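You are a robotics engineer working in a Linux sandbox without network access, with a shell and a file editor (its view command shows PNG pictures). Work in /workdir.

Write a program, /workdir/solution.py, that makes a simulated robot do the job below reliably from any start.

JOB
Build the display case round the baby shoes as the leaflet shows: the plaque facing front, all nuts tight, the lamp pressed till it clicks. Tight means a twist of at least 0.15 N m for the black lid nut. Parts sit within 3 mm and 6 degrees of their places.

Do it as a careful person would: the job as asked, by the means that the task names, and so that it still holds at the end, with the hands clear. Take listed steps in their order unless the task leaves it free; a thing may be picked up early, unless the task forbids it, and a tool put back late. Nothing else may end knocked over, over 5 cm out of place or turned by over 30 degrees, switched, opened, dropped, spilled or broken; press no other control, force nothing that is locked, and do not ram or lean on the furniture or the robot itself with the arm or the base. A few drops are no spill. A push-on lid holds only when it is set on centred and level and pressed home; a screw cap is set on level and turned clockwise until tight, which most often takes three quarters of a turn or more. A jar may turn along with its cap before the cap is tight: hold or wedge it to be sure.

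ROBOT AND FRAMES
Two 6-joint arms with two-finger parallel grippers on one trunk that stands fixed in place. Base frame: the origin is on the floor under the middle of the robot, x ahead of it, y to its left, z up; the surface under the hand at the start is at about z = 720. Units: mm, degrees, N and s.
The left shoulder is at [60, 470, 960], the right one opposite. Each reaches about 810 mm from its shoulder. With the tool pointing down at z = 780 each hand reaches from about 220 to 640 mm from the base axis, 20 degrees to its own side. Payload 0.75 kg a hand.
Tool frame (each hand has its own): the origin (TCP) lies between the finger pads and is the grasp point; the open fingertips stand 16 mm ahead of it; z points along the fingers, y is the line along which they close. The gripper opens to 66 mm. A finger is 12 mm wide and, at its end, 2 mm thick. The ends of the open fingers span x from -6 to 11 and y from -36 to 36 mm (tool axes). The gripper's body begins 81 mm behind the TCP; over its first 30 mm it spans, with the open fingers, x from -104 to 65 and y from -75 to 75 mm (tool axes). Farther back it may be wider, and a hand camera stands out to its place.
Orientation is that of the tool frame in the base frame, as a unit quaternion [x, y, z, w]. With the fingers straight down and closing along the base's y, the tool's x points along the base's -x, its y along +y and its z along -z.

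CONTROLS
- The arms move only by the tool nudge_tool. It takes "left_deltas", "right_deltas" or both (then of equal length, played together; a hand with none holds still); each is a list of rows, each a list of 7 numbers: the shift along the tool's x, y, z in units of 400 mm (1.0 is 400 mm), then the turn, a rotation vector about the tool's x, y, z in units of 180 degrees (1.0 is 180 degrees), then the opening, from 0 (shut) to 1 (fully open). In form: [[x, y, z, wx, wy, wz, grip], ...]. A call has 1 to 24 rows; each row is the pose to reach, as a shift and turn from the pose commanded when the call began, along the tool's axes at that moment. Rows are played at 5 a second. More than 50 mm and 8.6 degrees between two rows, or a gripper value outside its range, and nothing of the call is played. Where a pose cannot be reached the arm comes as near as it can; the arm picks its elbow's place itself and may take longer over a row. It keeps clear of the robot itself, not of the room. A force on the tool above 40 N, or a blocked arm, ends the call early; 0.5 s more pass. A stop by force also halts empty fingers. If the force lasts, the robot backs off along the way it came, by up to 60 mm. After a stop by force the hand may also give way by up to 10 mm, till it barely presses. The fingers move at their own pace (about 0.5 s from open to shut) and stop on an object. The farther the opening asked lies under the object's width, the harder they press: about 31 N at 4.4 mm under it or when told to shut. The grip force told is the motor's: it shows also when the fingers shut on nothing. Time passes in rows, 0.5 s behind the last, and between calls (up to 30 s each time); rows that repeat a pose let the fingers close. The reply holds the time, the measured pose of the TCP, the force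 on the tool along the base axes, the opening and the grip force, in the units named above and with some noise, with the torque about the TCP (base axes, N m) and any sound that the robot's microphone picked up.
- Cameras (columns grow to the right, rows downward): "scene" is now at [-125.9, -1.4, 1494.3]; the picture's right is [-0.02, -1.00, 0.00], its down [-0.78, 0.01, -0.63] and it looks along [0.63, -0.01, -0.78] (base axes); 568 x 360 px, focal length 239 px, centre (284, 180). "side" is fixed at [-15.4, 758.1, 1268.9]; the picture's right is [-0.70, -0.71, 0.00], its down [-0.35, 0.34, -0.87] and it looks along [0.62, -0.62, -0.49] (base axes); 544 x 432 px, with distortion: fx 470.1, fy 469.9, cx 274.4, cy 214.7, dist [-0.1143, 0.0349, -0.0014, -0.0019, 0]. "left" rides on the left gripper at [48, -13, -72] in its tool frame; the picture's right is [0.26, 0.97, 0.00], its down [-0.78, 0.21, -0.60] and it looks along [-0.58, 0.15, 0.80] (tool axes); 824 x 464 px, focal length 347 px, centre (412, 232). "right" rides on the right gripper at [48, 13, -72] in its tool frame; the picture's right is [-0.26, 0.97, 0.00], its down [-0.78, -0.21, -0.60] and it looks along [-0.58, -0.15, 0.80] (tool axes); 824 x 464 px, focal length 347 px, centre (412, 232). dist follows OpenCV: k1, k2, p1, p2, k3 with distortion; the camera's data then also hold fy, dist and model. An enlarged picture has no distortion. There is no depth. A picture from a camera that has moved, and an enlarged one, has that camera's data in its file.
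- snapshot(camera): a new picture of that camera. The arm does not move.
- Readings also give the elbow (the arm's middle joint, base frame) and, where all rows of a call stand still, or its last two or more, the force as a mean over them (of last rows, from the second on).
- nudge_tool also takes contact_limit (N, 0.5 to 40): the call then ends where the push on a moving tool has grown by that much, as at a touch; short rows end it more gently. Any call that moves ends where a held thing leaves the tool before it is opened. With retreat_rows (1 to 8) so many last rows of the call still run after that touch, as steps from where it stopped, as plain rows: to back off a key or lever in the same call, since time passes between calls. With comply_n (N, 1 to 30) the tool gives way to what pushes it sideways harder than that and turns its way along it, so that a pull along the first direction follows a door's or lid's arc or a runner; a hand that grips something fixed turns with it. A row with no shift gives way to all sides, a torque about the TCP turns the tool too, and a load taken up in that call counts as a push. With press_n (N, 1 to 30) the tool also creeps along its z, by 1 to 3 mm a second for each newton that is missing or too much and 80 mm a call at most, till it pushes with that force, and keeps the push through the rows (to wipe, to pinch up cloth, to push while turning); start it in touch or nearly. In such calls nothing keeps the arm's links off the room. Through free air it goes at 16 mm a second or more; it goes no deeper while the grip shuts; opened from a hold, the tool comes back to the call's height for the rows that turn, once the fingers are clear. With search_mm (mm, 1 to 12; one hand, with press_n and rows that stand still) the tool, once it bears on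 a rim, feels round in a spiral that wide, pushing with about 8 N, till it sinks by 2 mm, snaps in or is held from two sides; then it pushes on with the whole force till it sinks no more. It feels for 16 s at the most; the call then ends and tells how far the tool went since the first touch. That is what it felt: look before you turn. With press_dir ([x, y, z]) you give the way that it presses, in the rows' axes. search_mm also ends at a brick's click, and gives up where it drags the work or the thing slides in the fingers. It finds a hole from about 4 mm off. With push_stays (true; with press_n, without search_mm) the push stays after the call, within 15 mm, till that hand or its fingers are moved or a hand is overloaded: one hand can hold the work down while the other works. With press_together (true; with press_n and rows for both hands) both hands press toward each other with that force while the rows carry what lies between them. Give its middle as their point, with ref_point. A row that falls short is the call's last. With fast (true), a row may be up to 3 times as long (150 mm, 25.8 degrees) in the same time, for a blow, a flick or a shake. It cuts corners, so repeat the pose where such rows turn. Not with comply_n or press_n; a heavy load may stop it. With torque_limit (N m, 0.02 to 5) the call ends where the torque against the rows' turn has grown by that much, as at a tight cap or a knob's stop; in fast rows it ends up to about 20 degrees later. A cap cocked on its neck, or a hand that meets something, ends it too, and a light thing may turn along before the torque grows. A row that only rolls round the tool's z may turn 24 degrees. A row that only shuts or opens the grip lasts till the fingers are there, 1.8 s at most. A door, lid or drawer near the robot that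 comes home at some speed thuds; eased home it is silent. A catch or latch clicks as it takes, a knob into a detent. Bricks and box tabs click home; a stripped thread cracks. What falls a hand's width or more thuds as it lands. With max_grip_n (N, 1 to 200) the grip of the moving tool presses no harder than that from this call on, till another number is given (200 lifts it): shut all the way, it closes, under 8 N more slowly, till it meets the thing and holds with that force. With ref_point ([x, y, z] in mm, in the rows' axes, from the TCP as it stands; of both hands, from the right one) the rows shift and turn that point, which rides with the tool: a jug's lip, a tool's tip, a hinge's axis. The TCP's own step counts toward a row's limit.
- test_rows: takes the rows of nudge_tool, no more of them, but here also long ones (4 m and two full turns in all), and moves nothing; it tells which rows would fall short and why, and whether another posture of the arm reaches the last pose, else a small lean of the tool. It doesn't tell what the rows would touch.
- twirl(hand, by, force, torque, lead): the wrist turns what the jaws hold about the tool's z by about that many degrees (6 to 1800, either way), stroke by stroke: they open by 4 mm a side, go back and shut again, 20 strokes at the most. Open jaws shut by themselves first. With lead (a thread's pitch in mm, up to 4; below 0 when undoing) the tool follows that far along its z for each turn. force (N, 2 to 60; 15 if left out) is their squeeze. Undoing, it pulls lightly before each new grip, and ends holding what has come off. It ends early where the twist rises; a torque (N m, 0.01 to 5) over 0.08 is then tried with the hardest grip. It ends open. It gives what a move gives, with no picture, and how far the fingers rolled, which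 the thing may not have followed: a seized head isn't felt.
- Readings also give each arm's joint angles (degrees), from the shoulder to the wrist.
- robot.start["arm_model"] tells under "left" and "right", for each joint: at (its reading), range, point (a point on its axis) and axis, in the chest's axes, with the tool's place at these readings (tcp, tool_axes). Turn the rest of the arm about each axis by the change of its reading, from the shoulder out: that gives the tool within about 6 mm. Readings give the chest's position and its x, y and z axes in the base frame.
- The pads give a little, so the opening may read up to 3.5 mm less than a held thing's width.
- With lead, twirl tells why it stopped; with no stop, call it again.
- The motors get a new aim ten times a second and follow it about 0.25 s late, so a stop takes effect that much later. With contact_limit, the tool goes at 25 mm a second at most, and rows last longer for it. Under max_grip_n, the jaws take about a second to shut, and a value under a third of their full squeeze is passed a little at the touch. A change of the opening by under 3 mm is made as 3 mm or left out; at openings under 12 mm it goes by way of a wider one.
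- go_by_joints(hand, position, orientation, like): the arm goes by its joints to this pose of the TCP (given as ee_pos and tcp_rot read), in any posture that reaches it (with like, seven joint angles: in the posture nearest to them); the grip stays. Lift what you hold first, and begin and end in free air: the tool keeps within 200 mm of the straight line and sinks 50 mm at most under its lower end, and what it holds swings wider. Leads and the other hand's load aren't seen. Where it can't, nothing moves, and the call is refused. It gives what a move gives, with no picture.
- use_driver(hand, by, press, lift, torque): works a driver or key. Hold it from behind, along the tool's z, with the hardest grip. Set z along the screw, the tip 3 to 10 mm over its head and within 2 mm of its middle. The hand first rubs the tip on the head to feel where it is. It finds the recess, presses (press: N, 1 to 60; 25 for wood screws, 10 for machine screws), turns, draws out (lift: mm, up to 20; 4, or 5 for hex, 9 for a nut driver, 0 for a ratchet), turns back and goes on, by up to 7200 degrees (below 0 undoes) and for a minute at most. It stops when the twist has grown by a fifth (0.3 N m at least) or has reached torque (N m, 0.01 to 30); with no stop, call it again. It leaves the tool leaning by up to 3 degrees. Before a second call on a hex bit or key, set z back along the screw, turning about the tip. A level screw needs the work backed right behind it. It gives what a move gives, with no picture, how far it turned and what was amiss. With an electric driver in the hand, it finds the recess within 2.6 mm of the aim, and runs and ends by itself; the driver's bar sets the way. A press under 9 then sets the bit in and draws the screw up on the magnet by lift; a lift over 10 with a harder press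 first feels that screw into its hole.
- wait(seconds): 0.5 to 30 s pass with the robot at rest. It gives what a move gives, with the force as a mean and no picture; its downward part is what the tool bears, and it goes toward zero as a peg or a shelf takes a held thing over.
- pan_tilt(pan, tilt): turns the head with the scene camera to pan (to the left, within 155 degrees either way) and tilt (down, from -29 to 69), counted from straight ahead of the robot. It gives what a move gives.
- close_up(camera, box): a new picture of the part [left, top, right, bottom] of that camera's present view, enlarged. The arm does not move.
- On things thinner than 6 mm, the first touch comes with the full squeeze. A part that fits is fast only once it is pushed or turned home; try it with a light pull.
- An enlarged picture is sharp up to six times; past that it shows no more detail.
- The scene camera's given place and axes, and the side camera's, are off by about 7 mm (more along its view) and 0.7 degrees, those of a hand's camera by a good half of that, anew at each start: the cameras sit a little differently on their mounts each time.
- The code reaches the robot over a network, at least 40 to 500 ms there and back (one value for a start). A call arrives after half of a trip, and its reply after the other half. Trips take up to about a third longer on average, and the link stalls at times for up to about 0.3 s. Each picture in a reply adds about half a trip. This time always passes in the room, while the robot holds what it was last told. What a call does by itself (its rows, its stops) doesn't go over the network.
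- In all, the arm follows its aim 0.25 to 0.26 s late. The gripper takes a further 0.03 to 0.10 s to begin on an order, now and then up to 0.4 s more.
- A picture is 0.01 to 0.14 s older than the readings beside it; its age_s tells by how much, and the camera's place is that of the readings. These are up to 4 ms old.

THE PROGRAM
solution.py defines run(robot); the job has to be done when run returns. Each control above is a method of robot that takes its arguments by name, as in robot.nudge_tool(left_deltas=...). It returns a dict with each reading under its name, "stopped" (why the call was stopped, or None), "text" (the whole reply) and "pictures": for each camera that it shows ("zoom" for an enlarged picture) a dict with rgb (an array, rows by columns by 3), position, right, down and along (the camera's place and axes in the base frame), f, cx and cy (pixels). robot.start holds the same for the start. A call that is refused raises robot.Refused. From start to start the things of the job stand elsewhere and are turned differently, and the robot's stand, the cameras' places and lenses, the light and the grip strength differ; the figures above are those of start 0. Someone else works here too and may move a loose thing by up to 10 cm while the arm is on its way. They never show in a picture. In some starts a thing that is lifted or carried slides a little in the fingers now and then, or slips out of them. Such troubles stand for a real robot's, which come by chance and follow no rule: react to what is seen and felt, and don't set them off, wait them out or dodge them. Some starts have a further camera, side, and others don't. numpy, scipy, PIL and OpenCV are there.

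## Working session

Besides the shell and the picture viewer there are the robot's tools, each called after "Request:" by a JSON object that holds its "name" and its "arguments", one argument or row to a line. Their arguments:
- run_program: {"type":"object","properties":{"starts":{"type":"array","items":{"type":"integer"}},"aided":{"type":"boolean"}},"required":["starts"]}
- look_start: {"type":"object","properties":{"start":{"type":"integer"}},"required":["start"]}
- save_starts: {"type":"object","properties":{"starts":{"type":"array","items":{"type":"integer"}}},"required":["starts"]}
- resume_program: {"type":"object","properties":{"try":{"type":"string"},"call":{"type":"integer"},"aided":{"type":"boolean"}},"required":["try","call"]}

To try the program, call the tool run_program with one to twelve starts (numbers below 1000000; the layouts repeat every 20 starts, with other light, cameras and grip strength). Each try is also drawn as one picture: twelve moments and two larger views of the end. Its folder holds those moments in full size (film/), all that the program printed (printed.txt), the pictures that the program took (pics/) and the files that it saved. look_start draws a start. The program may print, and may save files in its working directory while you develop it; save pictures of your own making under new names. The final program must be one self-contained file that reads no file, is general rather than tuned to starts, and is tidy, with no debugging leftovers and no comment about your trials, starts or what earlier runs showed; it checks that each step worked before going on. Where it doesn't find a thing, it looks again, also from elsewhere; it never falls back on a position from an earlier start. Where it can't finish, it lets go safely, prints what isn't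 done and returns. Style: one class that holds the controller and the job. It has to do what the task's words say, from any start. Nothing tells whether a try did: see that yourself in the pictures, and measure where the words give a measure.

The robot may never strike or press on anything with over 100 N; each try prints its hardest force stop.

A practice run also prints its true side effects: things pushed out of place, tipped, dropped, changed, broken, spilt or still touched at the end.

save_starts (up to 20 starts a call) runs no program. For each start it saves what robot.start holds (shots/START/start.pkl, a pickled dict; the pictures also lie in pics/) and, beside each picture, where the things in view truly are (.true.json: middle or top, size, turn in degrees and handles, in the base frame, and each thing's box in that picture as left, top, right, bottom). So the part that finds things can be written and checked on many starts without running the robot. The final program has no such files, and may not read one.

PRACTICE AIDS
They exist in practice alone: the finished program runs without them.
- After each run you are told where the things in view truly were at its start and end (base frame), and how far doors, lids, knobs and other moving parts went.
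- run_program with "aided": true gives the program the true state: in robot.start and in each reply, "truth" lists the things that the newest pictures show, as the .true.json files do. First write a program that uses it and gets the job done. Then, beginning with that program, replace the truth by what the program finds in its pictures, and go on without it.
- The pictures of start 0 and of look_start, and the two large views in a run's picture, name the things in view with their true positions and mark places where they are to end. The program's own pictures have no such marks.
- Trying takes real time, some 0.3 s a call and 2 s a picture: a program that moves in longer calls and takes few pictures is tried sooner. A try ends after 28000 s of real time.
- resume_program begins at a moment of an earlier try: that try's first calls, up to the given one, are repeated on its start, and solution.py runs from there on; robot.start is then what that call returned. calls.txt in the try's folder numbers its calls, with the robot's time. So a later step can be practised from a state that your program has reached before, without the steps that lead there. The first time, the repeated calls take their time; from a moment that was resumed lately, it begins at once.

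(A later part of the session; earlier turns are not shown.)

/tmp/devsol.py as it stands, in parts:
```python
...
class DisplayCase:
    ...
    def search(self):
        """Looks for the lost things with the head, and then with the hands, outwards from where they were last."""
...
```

```bash
cd /workdir && grep -E "stroke|TURN" runs/031_start358/log.txt | tail -36 | cut -c1-200; echo; grep -E "stroke|TURN" runs/031_start362/log.txt | tail -13 | cut -c1-200; echo; grep -E "stroke|TURN" runs/031_start360/log.txt | head -22 | tail -9| cut -c1-200
```

```text
[927 t1124]   stroke 21.92 1506.04 z [ 0.1  0.   0.2  0.  -0.  -0. ] gap 20.0 [-9.4, 6.8, 2.3] [-0.08, -0.04, 0.3] None
[956 t1155] TURN right tilt -0.0 rows 20
[965 t1174]   stroke 149.13 0.0 z [-0.3 -0.   4.3 -0.1  0.  -0. ] gap 20.8 [2.6, 1.5, 0.9] [0.08, -0.07, 0.05] None
[971 t1187]   stroke 149.98 149.13 z [-0.2 -0.1  3.6 -0.   0.  -0. ] gap 21.0 [2.8, 2.2, 2.0] [0.0, -0.04, 0.08] None
[976 t1200]   stroke 150.28 299.11 z [-0.2 -0.1  3.3 -0.   0.  -0. ] gap 20.8 [3.6, 3.9, -4.4] [0.15, -0.17, 0.04] None
[981 t1212]   stroke 150.2 449.39 z [-0.1 -0.1  2.7 -0.  -0.   0. ] gap 20.2 [4.7, 6.8, 0.0] [-0.08, 0.08, 0.05] None
[986 t1224]   stroke 149.55 599.59 z [-0.1 -0.1  2.4 -0.  -0.   0. ] gap 20.0 [5.1, 8.2, -2.5] [0.01, -0.14, 0.05] None
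[991 t1237]   stroke 150.36 749.14 z [-0.2 -0.1  2.2  0.   0.   0. ] gap 20.2 [4.0, 4.6, 0.3] [0.05, -0.14, 0.07] None
[996 t1249]   stroke 149.61 899.5 z [-0.1 -0.2  1.4  0.  -0.  -0. ] gap 20.5 [6.0, 8.6, -0.9] [0.13, -0.1, 0.06] None
[1001 t1261]   stroke 149.92 1049.11 z [-0.1 -0.2  0.8  0.  -0.   0. ] gap 20.8 [2.5, 2.9, -0.2] [0.15, -0.04, 0.07] None
[1006 t1274]   stroke 150.09 1199.03 z [-0.1 -0.2  0.8  0.   0.   0. ] gap 21.0 [2.7, 3.8, -0.6] [-0.12, -0.03, 0.1] None
[1011 t1287]   stroke 149.37 1349.11 z [-0.  -0.2  0.3  0.  -0.  -0. ] gap 20.2 [7.2, 8.8, -0.8] [-0.07, 0.06, 0.3] None
[1016 t1296]   stroke 21.64 1498.49 z [-0.2 -0.1  0.1 -0.  -0.   0. ] gap 20.5 [-5.6, -8.1, -0.6] [-0.05, 0.04, 0.35] None
[1021 t1301]   stroke 21.85 1528.49 z [-0.  -0.2 -0.1 -0.  -0.  -0. ] gap 20.5 [-2.5, -3.6, 0.2] [-0.05, 0.06, 0.31] None
[1051 t1331] TURN left tilt -0.0 rows 20
[1059 t1347]   stroke 149.81 0.0 z [-0.   0.2  4.4 -0.   0.  -0. ] gap 20.2 [1.1, -3.5, -1.4] [-0.02, 0.13, 0.06] None
[1064 t1360]   stroke 149.4 149.81 z [-0.2  0.2  3.8 -0.   0.   0. ] gap 20.2 [3.1, -4.4, 3.2] [0.17, 0.17, 0.11] None
[1069 t1375]   stroke 149.86 299.21 z [-0.2  0.2  3.1 -0.   0.   0. ] gap 20.2 [4.6, -6.5, 0.3] [0.01, 0.07, 0.15] None
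[1074 t1389]   stroke 150.17 449.07 z [-0.1  0.1  2.8 -0.   0.  -0. ] gap 20.8 [3.8, -5.5, -0.3] [-0.01, 0.09, 0.11] None
[1079 t1403]   stroke 150.19 599.25 z [-0.2  0.2  2.4  0.  -0.   0. ] gap 21.0 [5.9, -6.5, -0.4] [0.14, 0.08, 0.07] None
[1084 t1417]   stroke 150.51 749.44 z [-0.2  0.2  2.1  0.  -0.  -0. ] gap 20.8 [5.4, -6.2, 0.5] [0.08, 0.08, 0.06] None
[1089 t1430]   stroke 150.46 899.96 z [-0.2  0.2  1.7  0.  -0.   0. ] gap 20.2 [2.2, -3.6, -0.5] [-0.12, -0.08, 0.07] None
[1094 t1444]   stroke 150.23 1050.42 z [-0.2  0.2  1.2  0.  -0.1 -0. ] gap 20.0 [3.3, -4.7, 0.6] [0.03, 0.08, 0.07] None
[1099 t1460]   stroke 150.47 1200.65 z [-0.2  0.2  0.7  0.  -0.   0. ] gap 20.2 [6.0, -5.7, -0.2] [0.06, 0.14, 0.06] None
[1104 t1476]   stroke 134.18 1351.12 z [-0.2  0.2  0.4  0.  -0.   0. ] gap 20.2 [-0.9, 0.8, -0.3] [-0.07, 0.02, -0.21] stopped in row 20 (left hand): the torque grew by the amount asked; the commanded
[1117 t1490]   stroke 21.97 1485.3 z [-0.1  0.2  0.1  0.1 -0.   0. ] gap 20.2 [-4.2, 4.3, 1.2] [-0.05, -0.02, 0.14] None
[1122 t1496]   stroke 22.54 1515.3 z [-0.2  0.2  0.1  0.  -0.  -0. ] gap 20.2 [-3.4, 3.7, -0.4] [-0.11, -0.1, 0.08] None
[1128 t1503]   stroke 31.94 1545.3 z [-0.2  0.2  0.1  0.  -0.   0. ] gap 20.2 [1.4, -0.5, -0.3] [0.0, 0.03, -0.16] stopped in row 7 (left hand): the torque grew by the amount asked; the commanded pose
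[1141 t1516]   stroke 22.09 1577.24 z [-0.1  0.1  0.   0.1 -0.   0. ] gap 20.5 [-6.0, 5.4, -0.1] [-0.06, -0.01, 0.14] None
[1146 t1521]   stroke 22.2 1607.24 z [-0.2  0.2  0.1  0.  -0.   0. ] gap 20.5 [-3.7, 2.4, 0.8] [-0.14, -0.04, 0.14] None
[1152 t1528]   stroke 22.54 1637.24 z [-0.2  0.2 -0.   0.  -0.   0. ] gap 20.5 [-2.5, 2.6, 0.1] [-0.03, 0.0, 0.14] None
[1157 t1533]   stroke 22.43 1667.24 z [-0.2  0.2  0.   0.  -0.   0. ] gap 20.5 [-2.6, 2.2, -0.5] [-0.16, -0.07, 0.18] None
[1162 t1539]   stroke 22.54 1697.24 z [-0.2  0.2  0.1  0.  -0.  -0. ] gap 20.5 [-3.4, 4.5, -0.8] [-0.15, -0.05, 0.14] None
[1167 t1544]   stroke 22.44 1727.24 z [-0.2  0.1 -0.   0.  -0.  -0. ] gap 20.5 [-1.3, 3.1, 0.3] [-0.12, -0.01, 0.16] None
[1172 t1550]   stroke 22.1 1757.24 z [-0.3  0.2  0.   0.  -0.  -0. ] gap 20.5 [-2.4, 3.0, -0.4] [-0.14, -0.05, 0.19] None
[1177 t1556]   stroke 22.89 1787.24 z [-0.2  0.1 -0.   0.  -0.   0. ] gap 20.5 [-3.0, 3.7, 0.7] [0.01, 0.0, 0.15] None

[971 t1375] TURN left tilt -0.0 rows 20
[979 t1392]   stroke 149.63 0.0 z [-0.1  0.2  4.   0.   0.   0. ] gap 20.2 [2.0, -3.0, 0.3] [-0.07, 0.23, 0.14] None
[984 t1405]   stroke 150.48 149.63 z [-0.1  0.2  3.8  0.   0.   0. ] gap 20.5 [2.0, -1.0, 6.5] [0.16, 0.1, 0.02] None
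[989 t1419]   stroke 149.97 300.11 z [-0.2  0.2  3.2 -0.   0.   0. ] gap 20.9 [3.2, -3.9, -0.7] [-0.05, 0.06, 0.06] None
[994 t1432]   stroke 150.39 450.08 z [-0.2  0.2  2.8 -0.   0.  -0. ] gap 20.9 [4.8, -4.8, -0.6] [-0.01, 0.02, 0.06] None
[999 t1445]   stroke 150.16 600.47 z [-0.2  0.2  2.4 -0.  -0.  -0. ] gap 20.9 [3.2, -3.3, 0.2] [-0.09, 0.04, 0.15] None
[1004 t1458]   stroke 150.3 750.63 z [-0.3  0.1  1.8  0.  -0.   0. ] gap 20.5 [2.5, -3.1, -0.1] [-0.13, -0.2, 0.07] None
[1009 t1474]   stroke 149.6 900.93 z [-0.2  0.2  1.4  0.   0.  -0. ] gap 20.2 [3.4, -2.9, 0.4] [-0.08, 0.15, 0.08] None
[1014 t1487]   stroke 150.16 1050.54 z [-0.3  0.2  0.9  0.  -0.  -0. ] gap 20.5 [4.2, -5.2, 0.3] [-0.06, -0.02, 0.04] None
[1019 t1500]   stroke 150.2 1200.69 z [-0.2  0.2  0.7  0.  -0.1 -0. ] gap 20.9 [1.7, -2.4, 1.7] [0.19, 0.21, 0.05] None
[1024 t1514]   stroke 133.61 1350.89 z [-0.2  0.1  0.3  0.  -0.   0. ] gap 20.5 [0.6, -0.2, -0.2] [0.03, 0.07, -0.3] stopped in row 20 (left hand): the torque grew by the amount asked; the commanded p
[1037 t1531]   stroke 21.98 1484.51 z [-0.1  0.2  0.1  0.   0.   0. ] gap 20.5 [-2.4, 2.4, -4.4] [-0.09, -0.12, 0.21] None
[1042 t1537]   stroke 21.82 1514.51 z [-0.1  0.1  0.   0.  -0.  -0. ] gap 20.5 [-4.7, 4.2, 1.2] [0.05, 0.03, 0.19] None

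[806 t983]   stroke 83.85 999.83 z [ 0.3 -0.1  1.3 -0.   0.  -0. ] gap 20.1 [-4.5, -9.2, 0.3] [0.08, -0.12, 0.1] None
[811 t992]   stroke 83.18 1083.68 z [ 0.2 -0.1  1.  -0.   0.   0. ] gap 20.7 [-6.4, -9.5, 0.1] [0.06, 0.05, 0.04] None
[816 t1002]   stroke 83.37 1166.86 z [ 0.2 -0.1  0.8 -0.  -0.  -0. ] gap 20.7 [-4.7, -7.7, 1.8] [0.08, 0.06, 0.04] None
[823 t1013]   stroke 82.78 1250.23 z [ 0.2 -0.1  0.6 -0.   0.  -0. ] gap 20.1 [-7.8, -11.2, 1.5] [0.08, -0.12, -0.01] None
[828 t1022]   stroke 82.36 1333.01 z [ 0.2 -0.1  0.4 -0.   0.  -0. ] gap 20.1 [-6.0, -10.7, 2.1] [0.06, 0.06, 0.05] None
[833 t1032]   stroke 82.2 1415.38 z [ 0.3 -0.1  0.2 -0.   0.   0. ] gap 20.1 [-5.8, -9.5, 1.9] [-0.09, -0.07, 0.09] None
[838 t1042]   stroke 82.46 1497.58 z [ 0.2 -0.1 -0.  -0.   0.  -0. ] gap 20.4 [-4.5, -9.3, 2.3] [-0.04, 0.05, 0.29] None
[843 t1050]   stroke 22.82 1580.03 z [ 0.2 -0.1  0.1 -0.   0.   0. ] gap 21.0 [8.0, 4.9, -1.3] [-0.01, 0.08, 0.27] None
[848 t1056]   stroke 22.82 1610.03 z [ 0.2 -0.1  0.  -0.   0.  -0. ] gap 21.0 [9.6, 6.2, -2.0] [0.01, 0.05, 0.2] None
```

```bash
cd /workdir && cat src/g_motion.py && ls runs/031_start361/ov | awk -F. '$1>=575 && $1<=584' | tr '\n' ' '
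```

```text
    # ------------------------------------------------------------ moving an arm

    def take_readings(self, arm, reply):
        read = frame(reply[arm.name + '_ee_pos'], Rotation.from_quat(reply[arm.name + '_tcp_rot']).as_matrix())
        joints = backward(arm.shoulder, read)
        if arm.joints is not None:
            kept = np.exp(-np.linalg.norm(joints - arm.joints) / 40)
            arm.tool.pose = nudged(shift(), kept * step_between(shift(), arm.tool.pose))
            self.doubt[arm.tool.slot] *= kept
            self.doubt[:, arm.tool.slot] *= kept
            self.loosen(arm.tool, POSTURE_ERROR * np.sqrt(1 - kept ** 2))
        arm.joints, arm.gap, arm.reply = joints, reply[arm.name + '_finger_gap'], reply
        for seat, axis, angle in zip(arm.seats, JOINT_AXES, joints):
            seat.turn = spin(axis, angle)

    def joints_for(self, arm, pose):
        """The joint readings at which the tool truly has this pose."""
        joints = backward(arm.shoulder, pose)
        for _ in range(3):
            true = np.eye(4)
            for seat, axis, angle in zip(arm.seats, JOINT_AXES, joints):
                true = true @ seat.pose @ spin(axis, angle)
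            joints = backward(arm.shoulder, forward(arm.shoulder, joints) @ inverse(true @ arm.seats[6].pose @ arm.tool.pose) @ pose)
        return joints

    def aim_for(self, arm, joints, sense, push=0.0):
        """The pose to command so that the joints, coming in this sense, rest at these angles and the tool pushes down (N)."""
        trim = (arm.trim[0] * (1 - sense) + arm.trim[1] * (1 + sense)) / 2
        aim = joints - sag(joints) + sense * FRICTION_BAND - trim
        if push:
            tip = apply(where(arm.tool), PAD)
            levers = [np.cross(pose[:3, :3] @ axis, tip - pose[:3, 3])[2] for (_, pose), axis in zip(chain(arm.tool), JOINT_AXES)]
            aim -= push * np.array(levers) / 1000 / STIFFNESS
        return forward(arm.shoulder, aim)

    def send(self, arm, aims, **options):
        """Plays commanded poses as rows."""
        rows = [(step_between(arm.command, aim) / [400, 400, 400, 180, 180, 180]).tolist() + [arm.opening / OPEN] for aim in aims]
        reply = self.robot.nudge_tool(**{arm.name + '_deltas': rows}, **options)
        self.take_readings(arm, reply)
        arm.command, arm.parked = aims[-1], False
        self.clicks += any(line.startswith('heard') and ('snap' in line or 'click' in line) for line in reply['text'].splitlines())
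        reply['stopped'] = reply['stopped'] or ('out of reach' if 'out of reach' in reply['text'] else None)
        if reply['stopped']:
            arm.command, arm.in_step = self.aim_for(arm, arm.joints, np.zeros(6)), False
        if arm.held is not None and arm.gap < least_gap(arm.held.kind):
            thing, arm.held = arm.held, None
            self.lose(thing)
            raise RuntimeError(f'the {thing.kind.name} slipped out of the fingers')
        return reply

    def follow(self, arm, poses, learn=True, **options):
        """Takes the tool through true poses, one for each row; in free air it learns from how far it ends off the last."""
        if np.linalg.norm(wrist_of(poses[-1]) - where(arm.seats[0])[:3, 3]) > REACH + 14:
            raise RuntimeError(f'the {arm.name} arm does not reach that far')
        aims, joints = [arm.command], arm.joints
        for pose in poses:
            joints, before = self.joints_for(arm, pose), joints
            sense = np.clip((joints - before) / 0.04, -1, 1)
            last, step = aims[-1], step_between(aims[-1], self.aim_for(arm, joints, sense))
            pieces = int(max(np.linalg.norm(step[:3]) / 49, np.linalg.norm(step[3:]) / 8.4)) + 1
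            aims += [nudged(last, step * (k + 1) / pieces) for k in range(pieces)]
        for first in range(1, len(aims), STROKE_ROWS + 1):
            reply = self.send(arm, aims[first:first + STROKE_ROWS + 1], **options)
            if reply['stopped']:
                return reply
        if learn and arm.in_step and np.abs(arm.joints - joints).max() < 2.5:
            arm.trim = np.clip(arm.trim + 0.6 * (arm.joints - joints) * np.array([3 - sense, 3 + sense]) / 4, -2, 2)
        return reply

    def line(self, start, end, pace):
        """Poses along a straight line, slower towards its end."""
        step = step_between(start, end)
        count = int(max(np.linalg.norm(step[:3]) / pace, np.linalg.norm(step[3:]) / 7)) + 2
        shares = np.minimum(np.arange(1, count + 1) / (count - 0.7), 1)
        return [nudged(start, step * share) for share in shares]

    def move(self, arm, *goals, pace=30.0, **options):
        poses = [where(arm.tool)]
        for goal in goals:
            poses += self.line(poses[-1], goal, pace)
        return self.follow(arm, poses[1:], **options)

    def miss(self, arm, goal):
        return step_between(goal, where(arm.tool))

    def jump(self, arm, pose):
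        """Goes by the joints, after which the commanded pose is known again."""
        arm.trim = np.zeros((2, 6))
        aim = self.aim_for(arm, self.joints_for(arm, pose), np.zeros(6))
        self.take_readings(arm, self.robot.go_by_joints(hand=arm.name, position=aim[:3, 3].tolist(),
                                                        orientation=Rotation.from_matrix(aim[:3, :3]).as_quat().tolist()))
        arm.command, arm.in_step = aim, True

    def set_opening(self, arm, opening, **options):
        arm.opening = float(np.clip(opening, 0, OPEN))
        return self.send(arm, [arm.command] * 2, **options)

    def load_solids(self, arm):
        """The gripper and what it holds, in the tool's frame."""
        load = NOTHING if arm.held is None else apply(arm.grip.pose @ arm.held.pose, arm.held.kind.solids)
        return np.vstack([hand_solids(max(arm.gap, arm.opening), -arm.side), load])

    def within_reach(self, arm, pose):
        """The pose, drawn towards the shoulder as far as it has to be."""
        wrist = wrist_of(pose) - where(arm.seats[0])[:3, 3]
        share = np.sqrt(max(REACH ** 2 - wrist[2] ** 2, 0)) / np.linalg.norm(wrist[:2])
        return shift(*(wrist[:2] * min(share - 1, 0))) @ pose

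    def swing(self, arm, start, end):
        """Poses along a straight line, on which the tool turns the way that its joints allow."""
        first, last = backward(arm.shoulder, start), backward(arm.shoulder, end)
        turn = last - first
        angle = max(np.linalg.norm(step_between(start, end)[3:]), abs(turn[5] - turn[0]))
        count = int(max(np.linalg.norm(end[:3, 3] - start[:3, 3]) / 36, angle / 7.5)) + 1
        return [self.within_reach(arm, frame(start[:3, 3] + (end[:3, 3] - start[:3, 3]) * share,
                                             forward(arm.shoulder, first + turn * share)[:3, :3]))
                for share in np.arange(1, count + 1) / count]

    def leaned(self, arm, poses):
        """Tool poses, leaned about the pads towards the shoulder as far as it takes to reach them, but by 10 degrees at most."""
        shoulder, pads = where(arm.seats[0])[:3, 3], poses[..., :3, 3] + poses[..., :3, :3] @ PAD
        out, up = wrist_of(poses) - shoulder, wrist_of(poses) - pads
        angles = np.clip((np.linalg.norm(out, axis=-1, keepdims=True) - REACH + 2) / 180, 0, 10 * DEG)
        turns, leaned = Rotation.from_rotvec(unit(np.cross(out, up)) * angles).as_matrix(), poses.copy()
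        leaned[..., :3, :3] = turns @ poses[..., :3, :3]
        leaned[..., :3, 3] = pads - leaned[..., :3, :3] @ PAD
        return leaned

    def travel(self, arm, goal):
        """Goes to a pose in free air, over the things on the table where they are in the way."""
        solids, obstacles = self.load_solids(arm), self.obstacles(arm.held)
        start, goal = where(arm.tool), self.within_reach(arm, goal)
        room = min(18, *(clearance(apply(pose, solids), obstacles, 25) - 1 for pose in (start, goal)))
        for rise in range(0, 220, 20):
            level = min(start[2, 3], goal[2, 3]) + rise
            ends = [self.within_reach(arm, shift(z=max(level - pose[2, 3], 0)) @ pose) for pose in (start, goal)]
            across = self.swing(arm, *ends)
            if all(clearance(apply(pose, solids), obstacles, 25) > max(room, 2) for pose in across):
                break
        poses = self.line(start, ends[0], 30) if ends[0][2, 3] > start[2, 3] + 1 else []
        if not arm.in_step:
            if poses:
                self.follow(arm, poses)
            self.jump(arm, ends[0])
            poses = []
        arm.trim *= 0.7
        reply = self.follow(arm, poses + across + self.line(ends[1], goal, 30))
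        if reply['stopped'] == 'out of reach' and np.linalg.norm(self.miss(arm, goal)[:3]) < 60:
            self.jump(arm, goal)
        elif reply['stopped']:
            raise RuntimeError(f'the {arm.name} arm was stopped on its way: {reply["stopped"]}')
        if arm.held is not None:
            self.loosen(arm.grip, [0.4, 0, 0.4, 0, 1, 0])

    def park(self, arm):
        pose = shift(300, 520 * arm.side, 1020) @ DOWN
        if self.mat is None:
            self.jump(arm, pose)
        elif not arm.parked:
            self.travel(arm, pose)
        arm.parked, arm.watched = True, []

    def other(self, arm):
        return self.arms[arm is self.arms[0]]

    def make_way(self, arm):
        """Parks the other arm, so that this one can work."""
        arm.watched = []
        self.park(self.other(arm))
0575.jpg 0577.jpg 0578.jpg 0579.jpg 0581.jpg 0582.jpg 0583.jpg 
```

```bash
cd /workdir && python3 - <<'E'
import re,glob
for d in sorted(glob.glob('runs/024_*')):
    L=open(d+'/log.txt').read().splitlines(); out=[]; cur=None
    for l in L:
        if 'TURN' in l: cur=[]; out.append((l.split('TURN')[1].split('rows')[0].strip().replace('tilt ',''),cur))
        if '  stroke' in l:
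            m=re.search(r'stroke (\S+) (\S+) z',l); t=re.findall(r'\[([^\]]*)\]',l)[-1].replace(',',' ').split()
            cur.append((float(m[1]),float(m[2]),float(t[2])))
    print(d[-3:],' | '.join(f"{n} {len(c)}st {c[-1][1]:.0f}° {[x[2] for x in c[-2:]]}" if c else n+' none' for n,c in out))
E
sed -n 1110,1122p runs/031_start358/calls.txt | cut -c1-260; grep -n "CALL" runs/031_start358/log.txt | tail -6 | cut -c1-500
```

```text
320 right -40.0 41st 2141° [0.17, 0.26] | left -5.0 12st 1507° [0.22, 0.2] | right -5.0 12st 1514° [0.17, 0.23] | left -0.0 12st 1493° [0.37, 0.35]
321 right -0.0 12st 1504° [0.45, 0.38] | right -15.0 10st 1351° [0.14, -0.34] | left -15.0 3st 1533° [0.18, 0.21] | right -0.0 12st 1501° [0.45, 0.45] | right -0.0 12st 1513° [0.2, 0.25]
323 right -10.0 12st 1504° [0.24, 0.33] | left -5.0 15st 1606° [0.18, 0.25] | right -0.0 13st 1595° [0.28, 0.33] | left -0.0 12st 1517° [0.18, 0.28]
324 right -5.0 12st 1500° [0.44, 0.45] | left -0.0 12st 1506° [0.36, 0.38] | right -0.0 13st 1638° [0.31, 0.35] | left -0.0 12st 1490° [0.31, 0.3]
326 right -0.0 12st 1498° [0.39, 0.39] | left -25.0 14st 1501° [0.35, 0.27] | right -0.0 12st 1504° [0.33, 0.36] | left -0.0 12st 1510° [0.24, 0.21]
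327 right -0.0 12st 1487° [0.41, 0.36] | left -0.0 12st 1530° [0.32, 0.17] | right -0.0 13st 1558° [0.5, 0.51] | left -0.0 14st 1709° [0.22, 0.22]
328 right -15.0 12st 1506° [0.41, 0.37] | left -5.0 12st 1498° [0.51, 0.41] | right -0.0 12st 1519° [0.51, 0.47] | left -0.0 12st 1500° [0.43, 0.46]
329 right -0.0 12st 1489° [0.34, 0.37] | left -0.0 13st 1618° [0.43, 0.42] | right -0.0 12st 1502° [0.38, 0.36] | left -0.0 12st 1502° [0.46, 0.47]
332 right -30.0 15st 1526° [0.43, 0.41] | left -0.0 12st 1508° [0.39, 0.37] | right -0.0 12st 1529° [0.45, 0.45] | left -0.0 12st 1488° [0.34, 0.35]
334 right -0.0 12st 1505° [0.33, 0.33] | left -25.0 24st 1899° [0.18, 0.2] | right -0.0 12st 1482° [0.23, 0.23] | left -0.0 12st 1491° [0.21, 0.24]
336 right -0.0 14st 1574° [0.18, 0.2] | right -30.0 14st 1502° [0.22, 0.25] | right -0.0 12st 1489° [0.37, 0.44] | left -0.0 12st 1492° [0.3, 0.26]
337 right -0.0 12st 1486° [0.44, 0.42] | left -0.0 12st 1488° [0.41, 0.39] | right -0.0 12st 1505° [0.32, 0.33] | left -0.0 12st 1484° [0.28, 0.39]
1110 1483.8 s nudge_tool
1111 1483.9 s snapshot
1112 1485.1 s nudge_tool
1113 1485.2 s snapshot
1114 1486.4 s nudge_tool
1115 1487.4 s nudge_tool
1116 1489.0 s nudge_tool
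1117 1490.2 s nudge_tool
1118 1491.4 s nudge_tool
1119 1492.6 s nudge_tool
1120 1492.6 s snapshot
1121 1494.3 s nudge_tool
1122 1495.5 s nudge_tool
89:[100 t139]    CALL nudge_tool {} stopped stopped in row 5 (right hand): the held thing left the tool; the commanded pose is now the measured one stopped in row 5 (right hand): the held thing left the tool; the commanded pose is now the measured one
341:[370 t445]    CALL nudge_tool {} stopped stopped in row 1 (right hand): the held thing left the tool; the commanded pose is now the measured one stopped in row 1 (right hand): the held thing left the tool; the commanded pose is now the measured one
1160:[907 t1102]    CALL nudge_tool {'max_grip_n': 200, 'torque_limit': 0.2} stopped stopped in row 18 (left hand): the torque grew by the amount asked; the commanded pose is now the measured one stopped in row 18 (left hand): the torque grew by the amount asked; the commanded pose is now the measured one
1342:[1104 t1476]    CALL nudge_tool {'max_grip_n': 200, 'torque_limit': 0.2} stopped stopped in row 20 (left hand): the torque grew by the amount asked; the commanded pose is now the measured one stopped in row 20 (left hand): the torque grew by the amount asked; the commanded pose is now the measured one
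1365:[1128 t1503]    CALL nudge_tool {'max_grip_n': 200, 'torque_limit': 0.2} stopped stopped in row 7 (left hand): the torque grew by the amount asked; the commanded pose is now the measured one stopped in row 7 (left hand): the torque grew by the amount asked; the commanded pose is now the measured one
1460:[1215 t1596]    CALL nudge_tool {} stopped None heard: snap
```

```bash
cd /workdir && python3 dev/sheet.py /tmp/a.jpg runs/031_start361 581 583 -c 2 -s 1.0 -r; python3 dev/sheet.py /tmp/b.jpg runs/031_start358 1114 1160 -c 3 -s 0.6 -r
```

```text
Traceback (most recent call last):
  File "/workdir/dev/sheet.py", line 12, in <module>
    if raw or not os.path.exists(f): f=sorted(glob.glob(f'{d}/pics/{int(t):03d}_*.png')+glob.glob(f'{d}/pics/{int(t):04d}_*.png'))[0]
                                       ~~~~~~~~~~~~~~~~~~~~~~~~~~~~~~~~~~~~~~~~~~~~~~~~~~~~~~~~~~~~~~~~~~~~~~~~~~~~~~~~~~~~~~~~~~~^^^
IndexError: list index out of range
Traceback (most recent call last):
  File "/workdir/dev/sheet.py", line 12, in <module>
    if raw or not os.path.exists(f): f=sorted(glob.glob(f'{d}/pics/{int(t):03d}_*.png')+glob.glob(f'{d}/pics/{int(t):04d}_*.png'))[0]
                                       ~~~~~~~~~~~~~~~~~~~~~~~~~~~~~~~~~~~~~~~~~~~~~~~~~~~~~~~~~~~~~~~~~~~~~~~~~~~~~~~~~~~~~~~~~~~^^^
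IndexError: list index out of range
```

View /tmp/a.jpg

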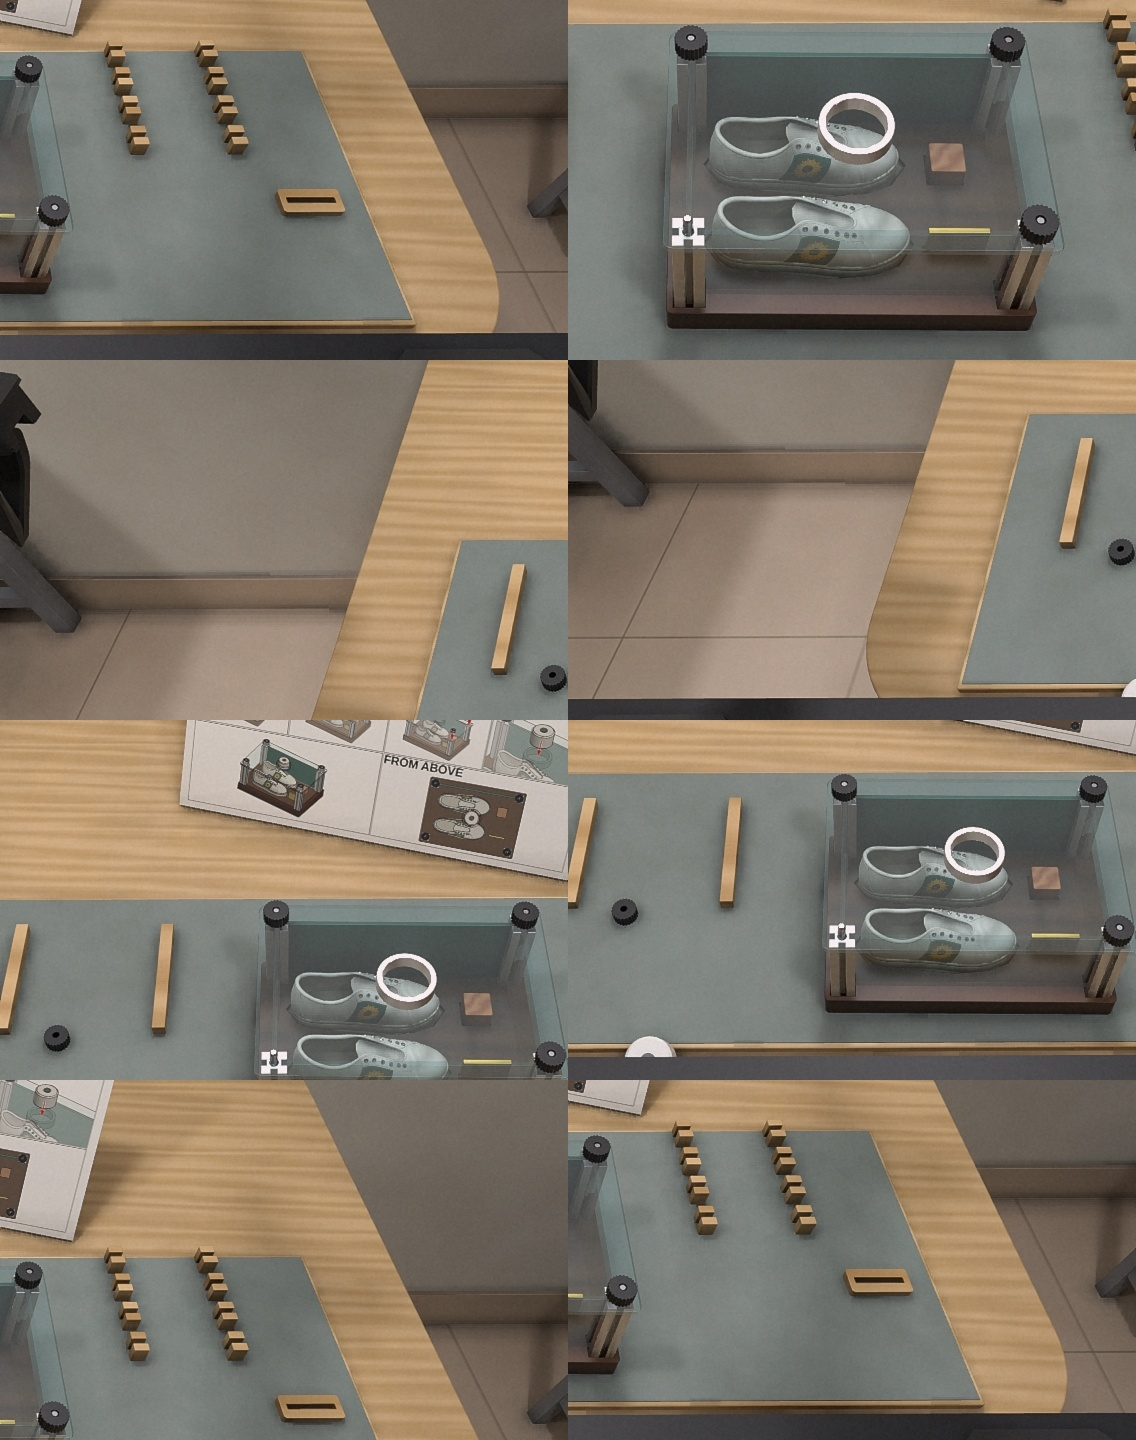

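View /tmp/b.jpg

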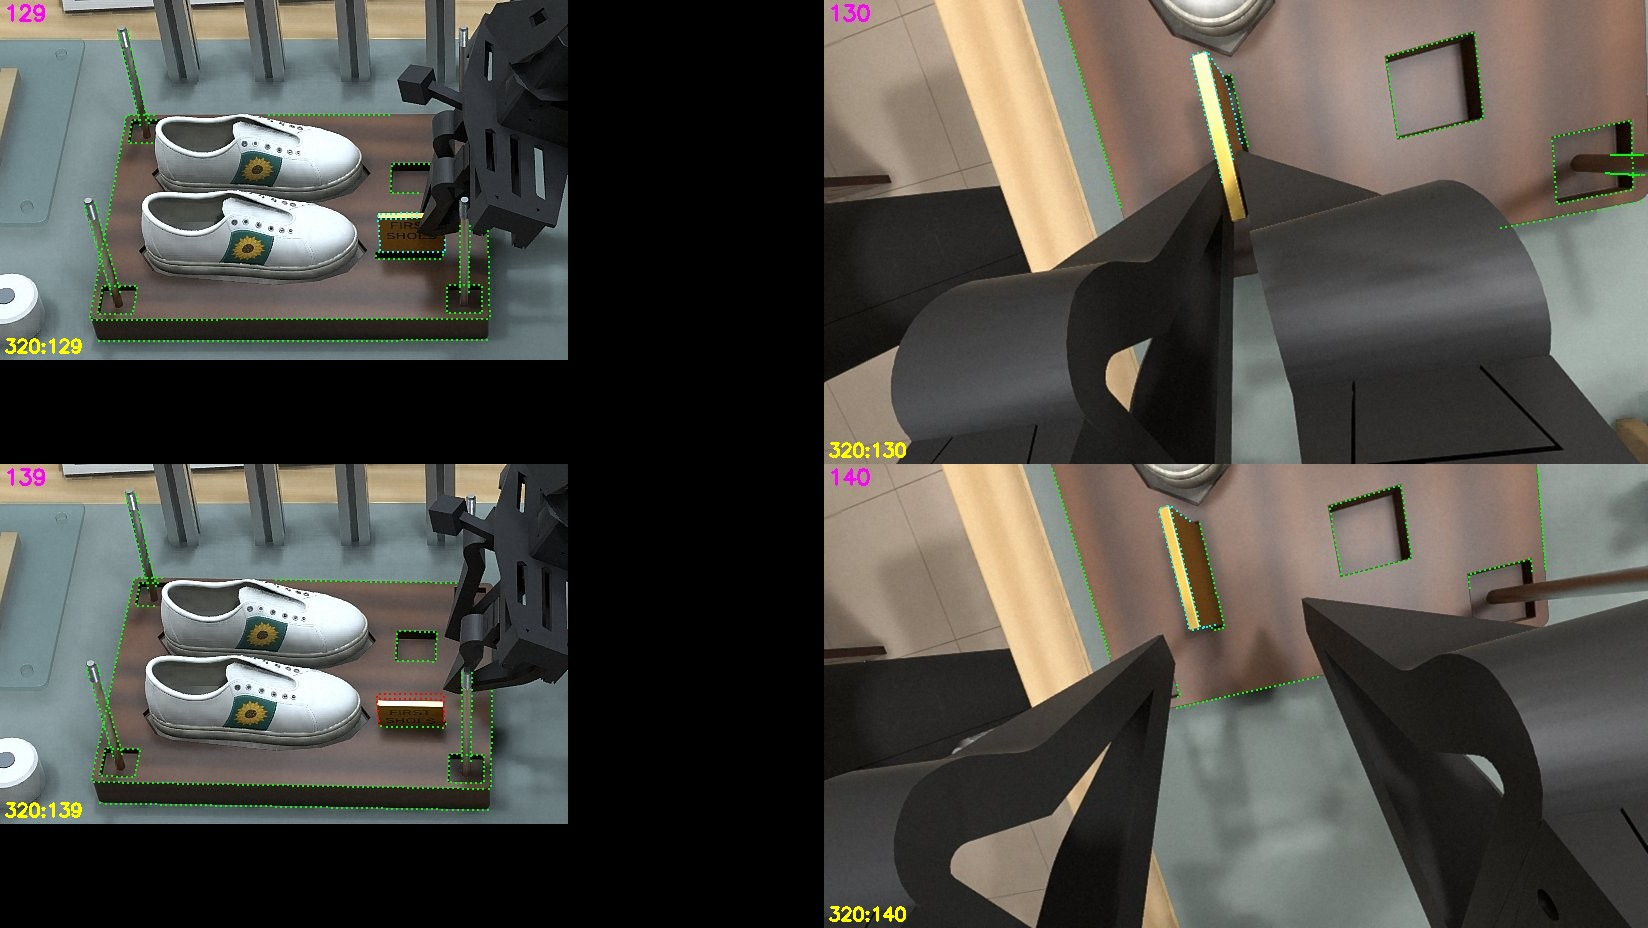

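```bash
cd /workdir && cat dev/sheet.py; python3 dev/sheet.py /tmp/a.jpg runs/031_start361 581 582 583 -c 2 -s 1.0; ls runs/031_start358/ov | awk -F. '$1>=1100 && $1<=1182' | tr '\n' ' '; python3 dev/sheet.py /tmp/b.jpg runs/031_start358 1101 1113 1120 1144 1155 1175 -c 3 -s 0.7
```

```text
"""python3 dev/sheet.py out.jpg run_dir n1 n2 ... [-c cols] [-s scale] [-r] (raw pics)"""
import sys,cv2,numpy as np,glob,os
a=sys.argv[1:]; cols=2; sc=1.0; raw=False; crop=None
if '-c' in a: i=a.index('-c'); cols=int(a[i+1]); del a[i:i+2]
if '-s' in a: i=a.index('-s'); sc=float(a[i+1]); del a[i:i+2]
if '-x' in a: i=a.index('-x'); crop=list(map(int,a[i+1].split(','))); del a[i:i+2]
if '-r' in a: raw=True; a.remove('-r')
out=a[0]; d=None; ims=[]
for t in a[1:]:
    if not t.isdigit(): d=glob.glob(t+'*')[0] if not os.path.isdir(t) else t; continue
    f=f'{d}/ov/{int(t):04d}.jpg'
    if raw or not os.path.exists(f): f=sorted(glob.glob(f'{d}/pics/{int(t):03d}_*.png')+glob.glob(f'{d}/pics/{int(t):04d}_*.png'))[0]
    im=cv2.imread(f)
    if crop: im=im[crop[1]:crop[3],crop[0]:crop[2]]
    im=cv2.resize(im,None,fx=sc,fy=sc,interpolation=cv2.INTER_CUBIC); cv2.putText(im,d[-3:]+':'+t,(4,im.shape[0]-8),0,.6,(0,255,255),2); ims.append(im)
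h=max(i.shape[0] for i in ims); w=max(i.shape[1] for i in ims)
ims=[np.pad(i,((0,h-i.shape[0]),(0,w-i.shape[1]),(0,0))) for i in ims]
while len(ims)%cols: ims.append(np.zeros_like(ims[0]))
cv2.imwrite(out,np.vstack([np.hstack(ims[i:i+cols]) for i in range(0,len(ims),cols)]),[1,90])
1102.jpg 1107.jpg 1108.jpg 1111.jpg 1113.jpg 1120.jpg 1125.jpg 1131.jpg 1132.jpg 1135.jpg 1137.jpg 1144.jpg 1149.jpg 1155.jpg 1160.jpg 1165.jpg 1170.jpg 1175.jpg 1180.jpg 1181.jpg Traceback (most recent call last):
  File "/workdir/dev/sheet.py", line 12, in <module>
    if raw or not os.path.exists(f): f=sorted(glob.glob(f'{d}/pics/{int(t):03d}_*.png')+glob.glob(f'{d}/pics/{int(t):04d}_*.png'))[0]
                                       ~~~~~~~~~~~~~~~~~~~~~~~~~~~~~~~~~~~~~~~~~~~~~~~~~~~~~~~~~~~~~~~~~~~~~~~~~~~~~~~~~~~~~~~~~~~^^^
IndexError: list index out of range
```

```bash
cd /workdir && python3 dev/sheet.py /tmp/b.jpg runs/031_start358 1102 1107 1113 1144 1175 1180 -c 3 -s 0.7
```

```text
(no output)
```

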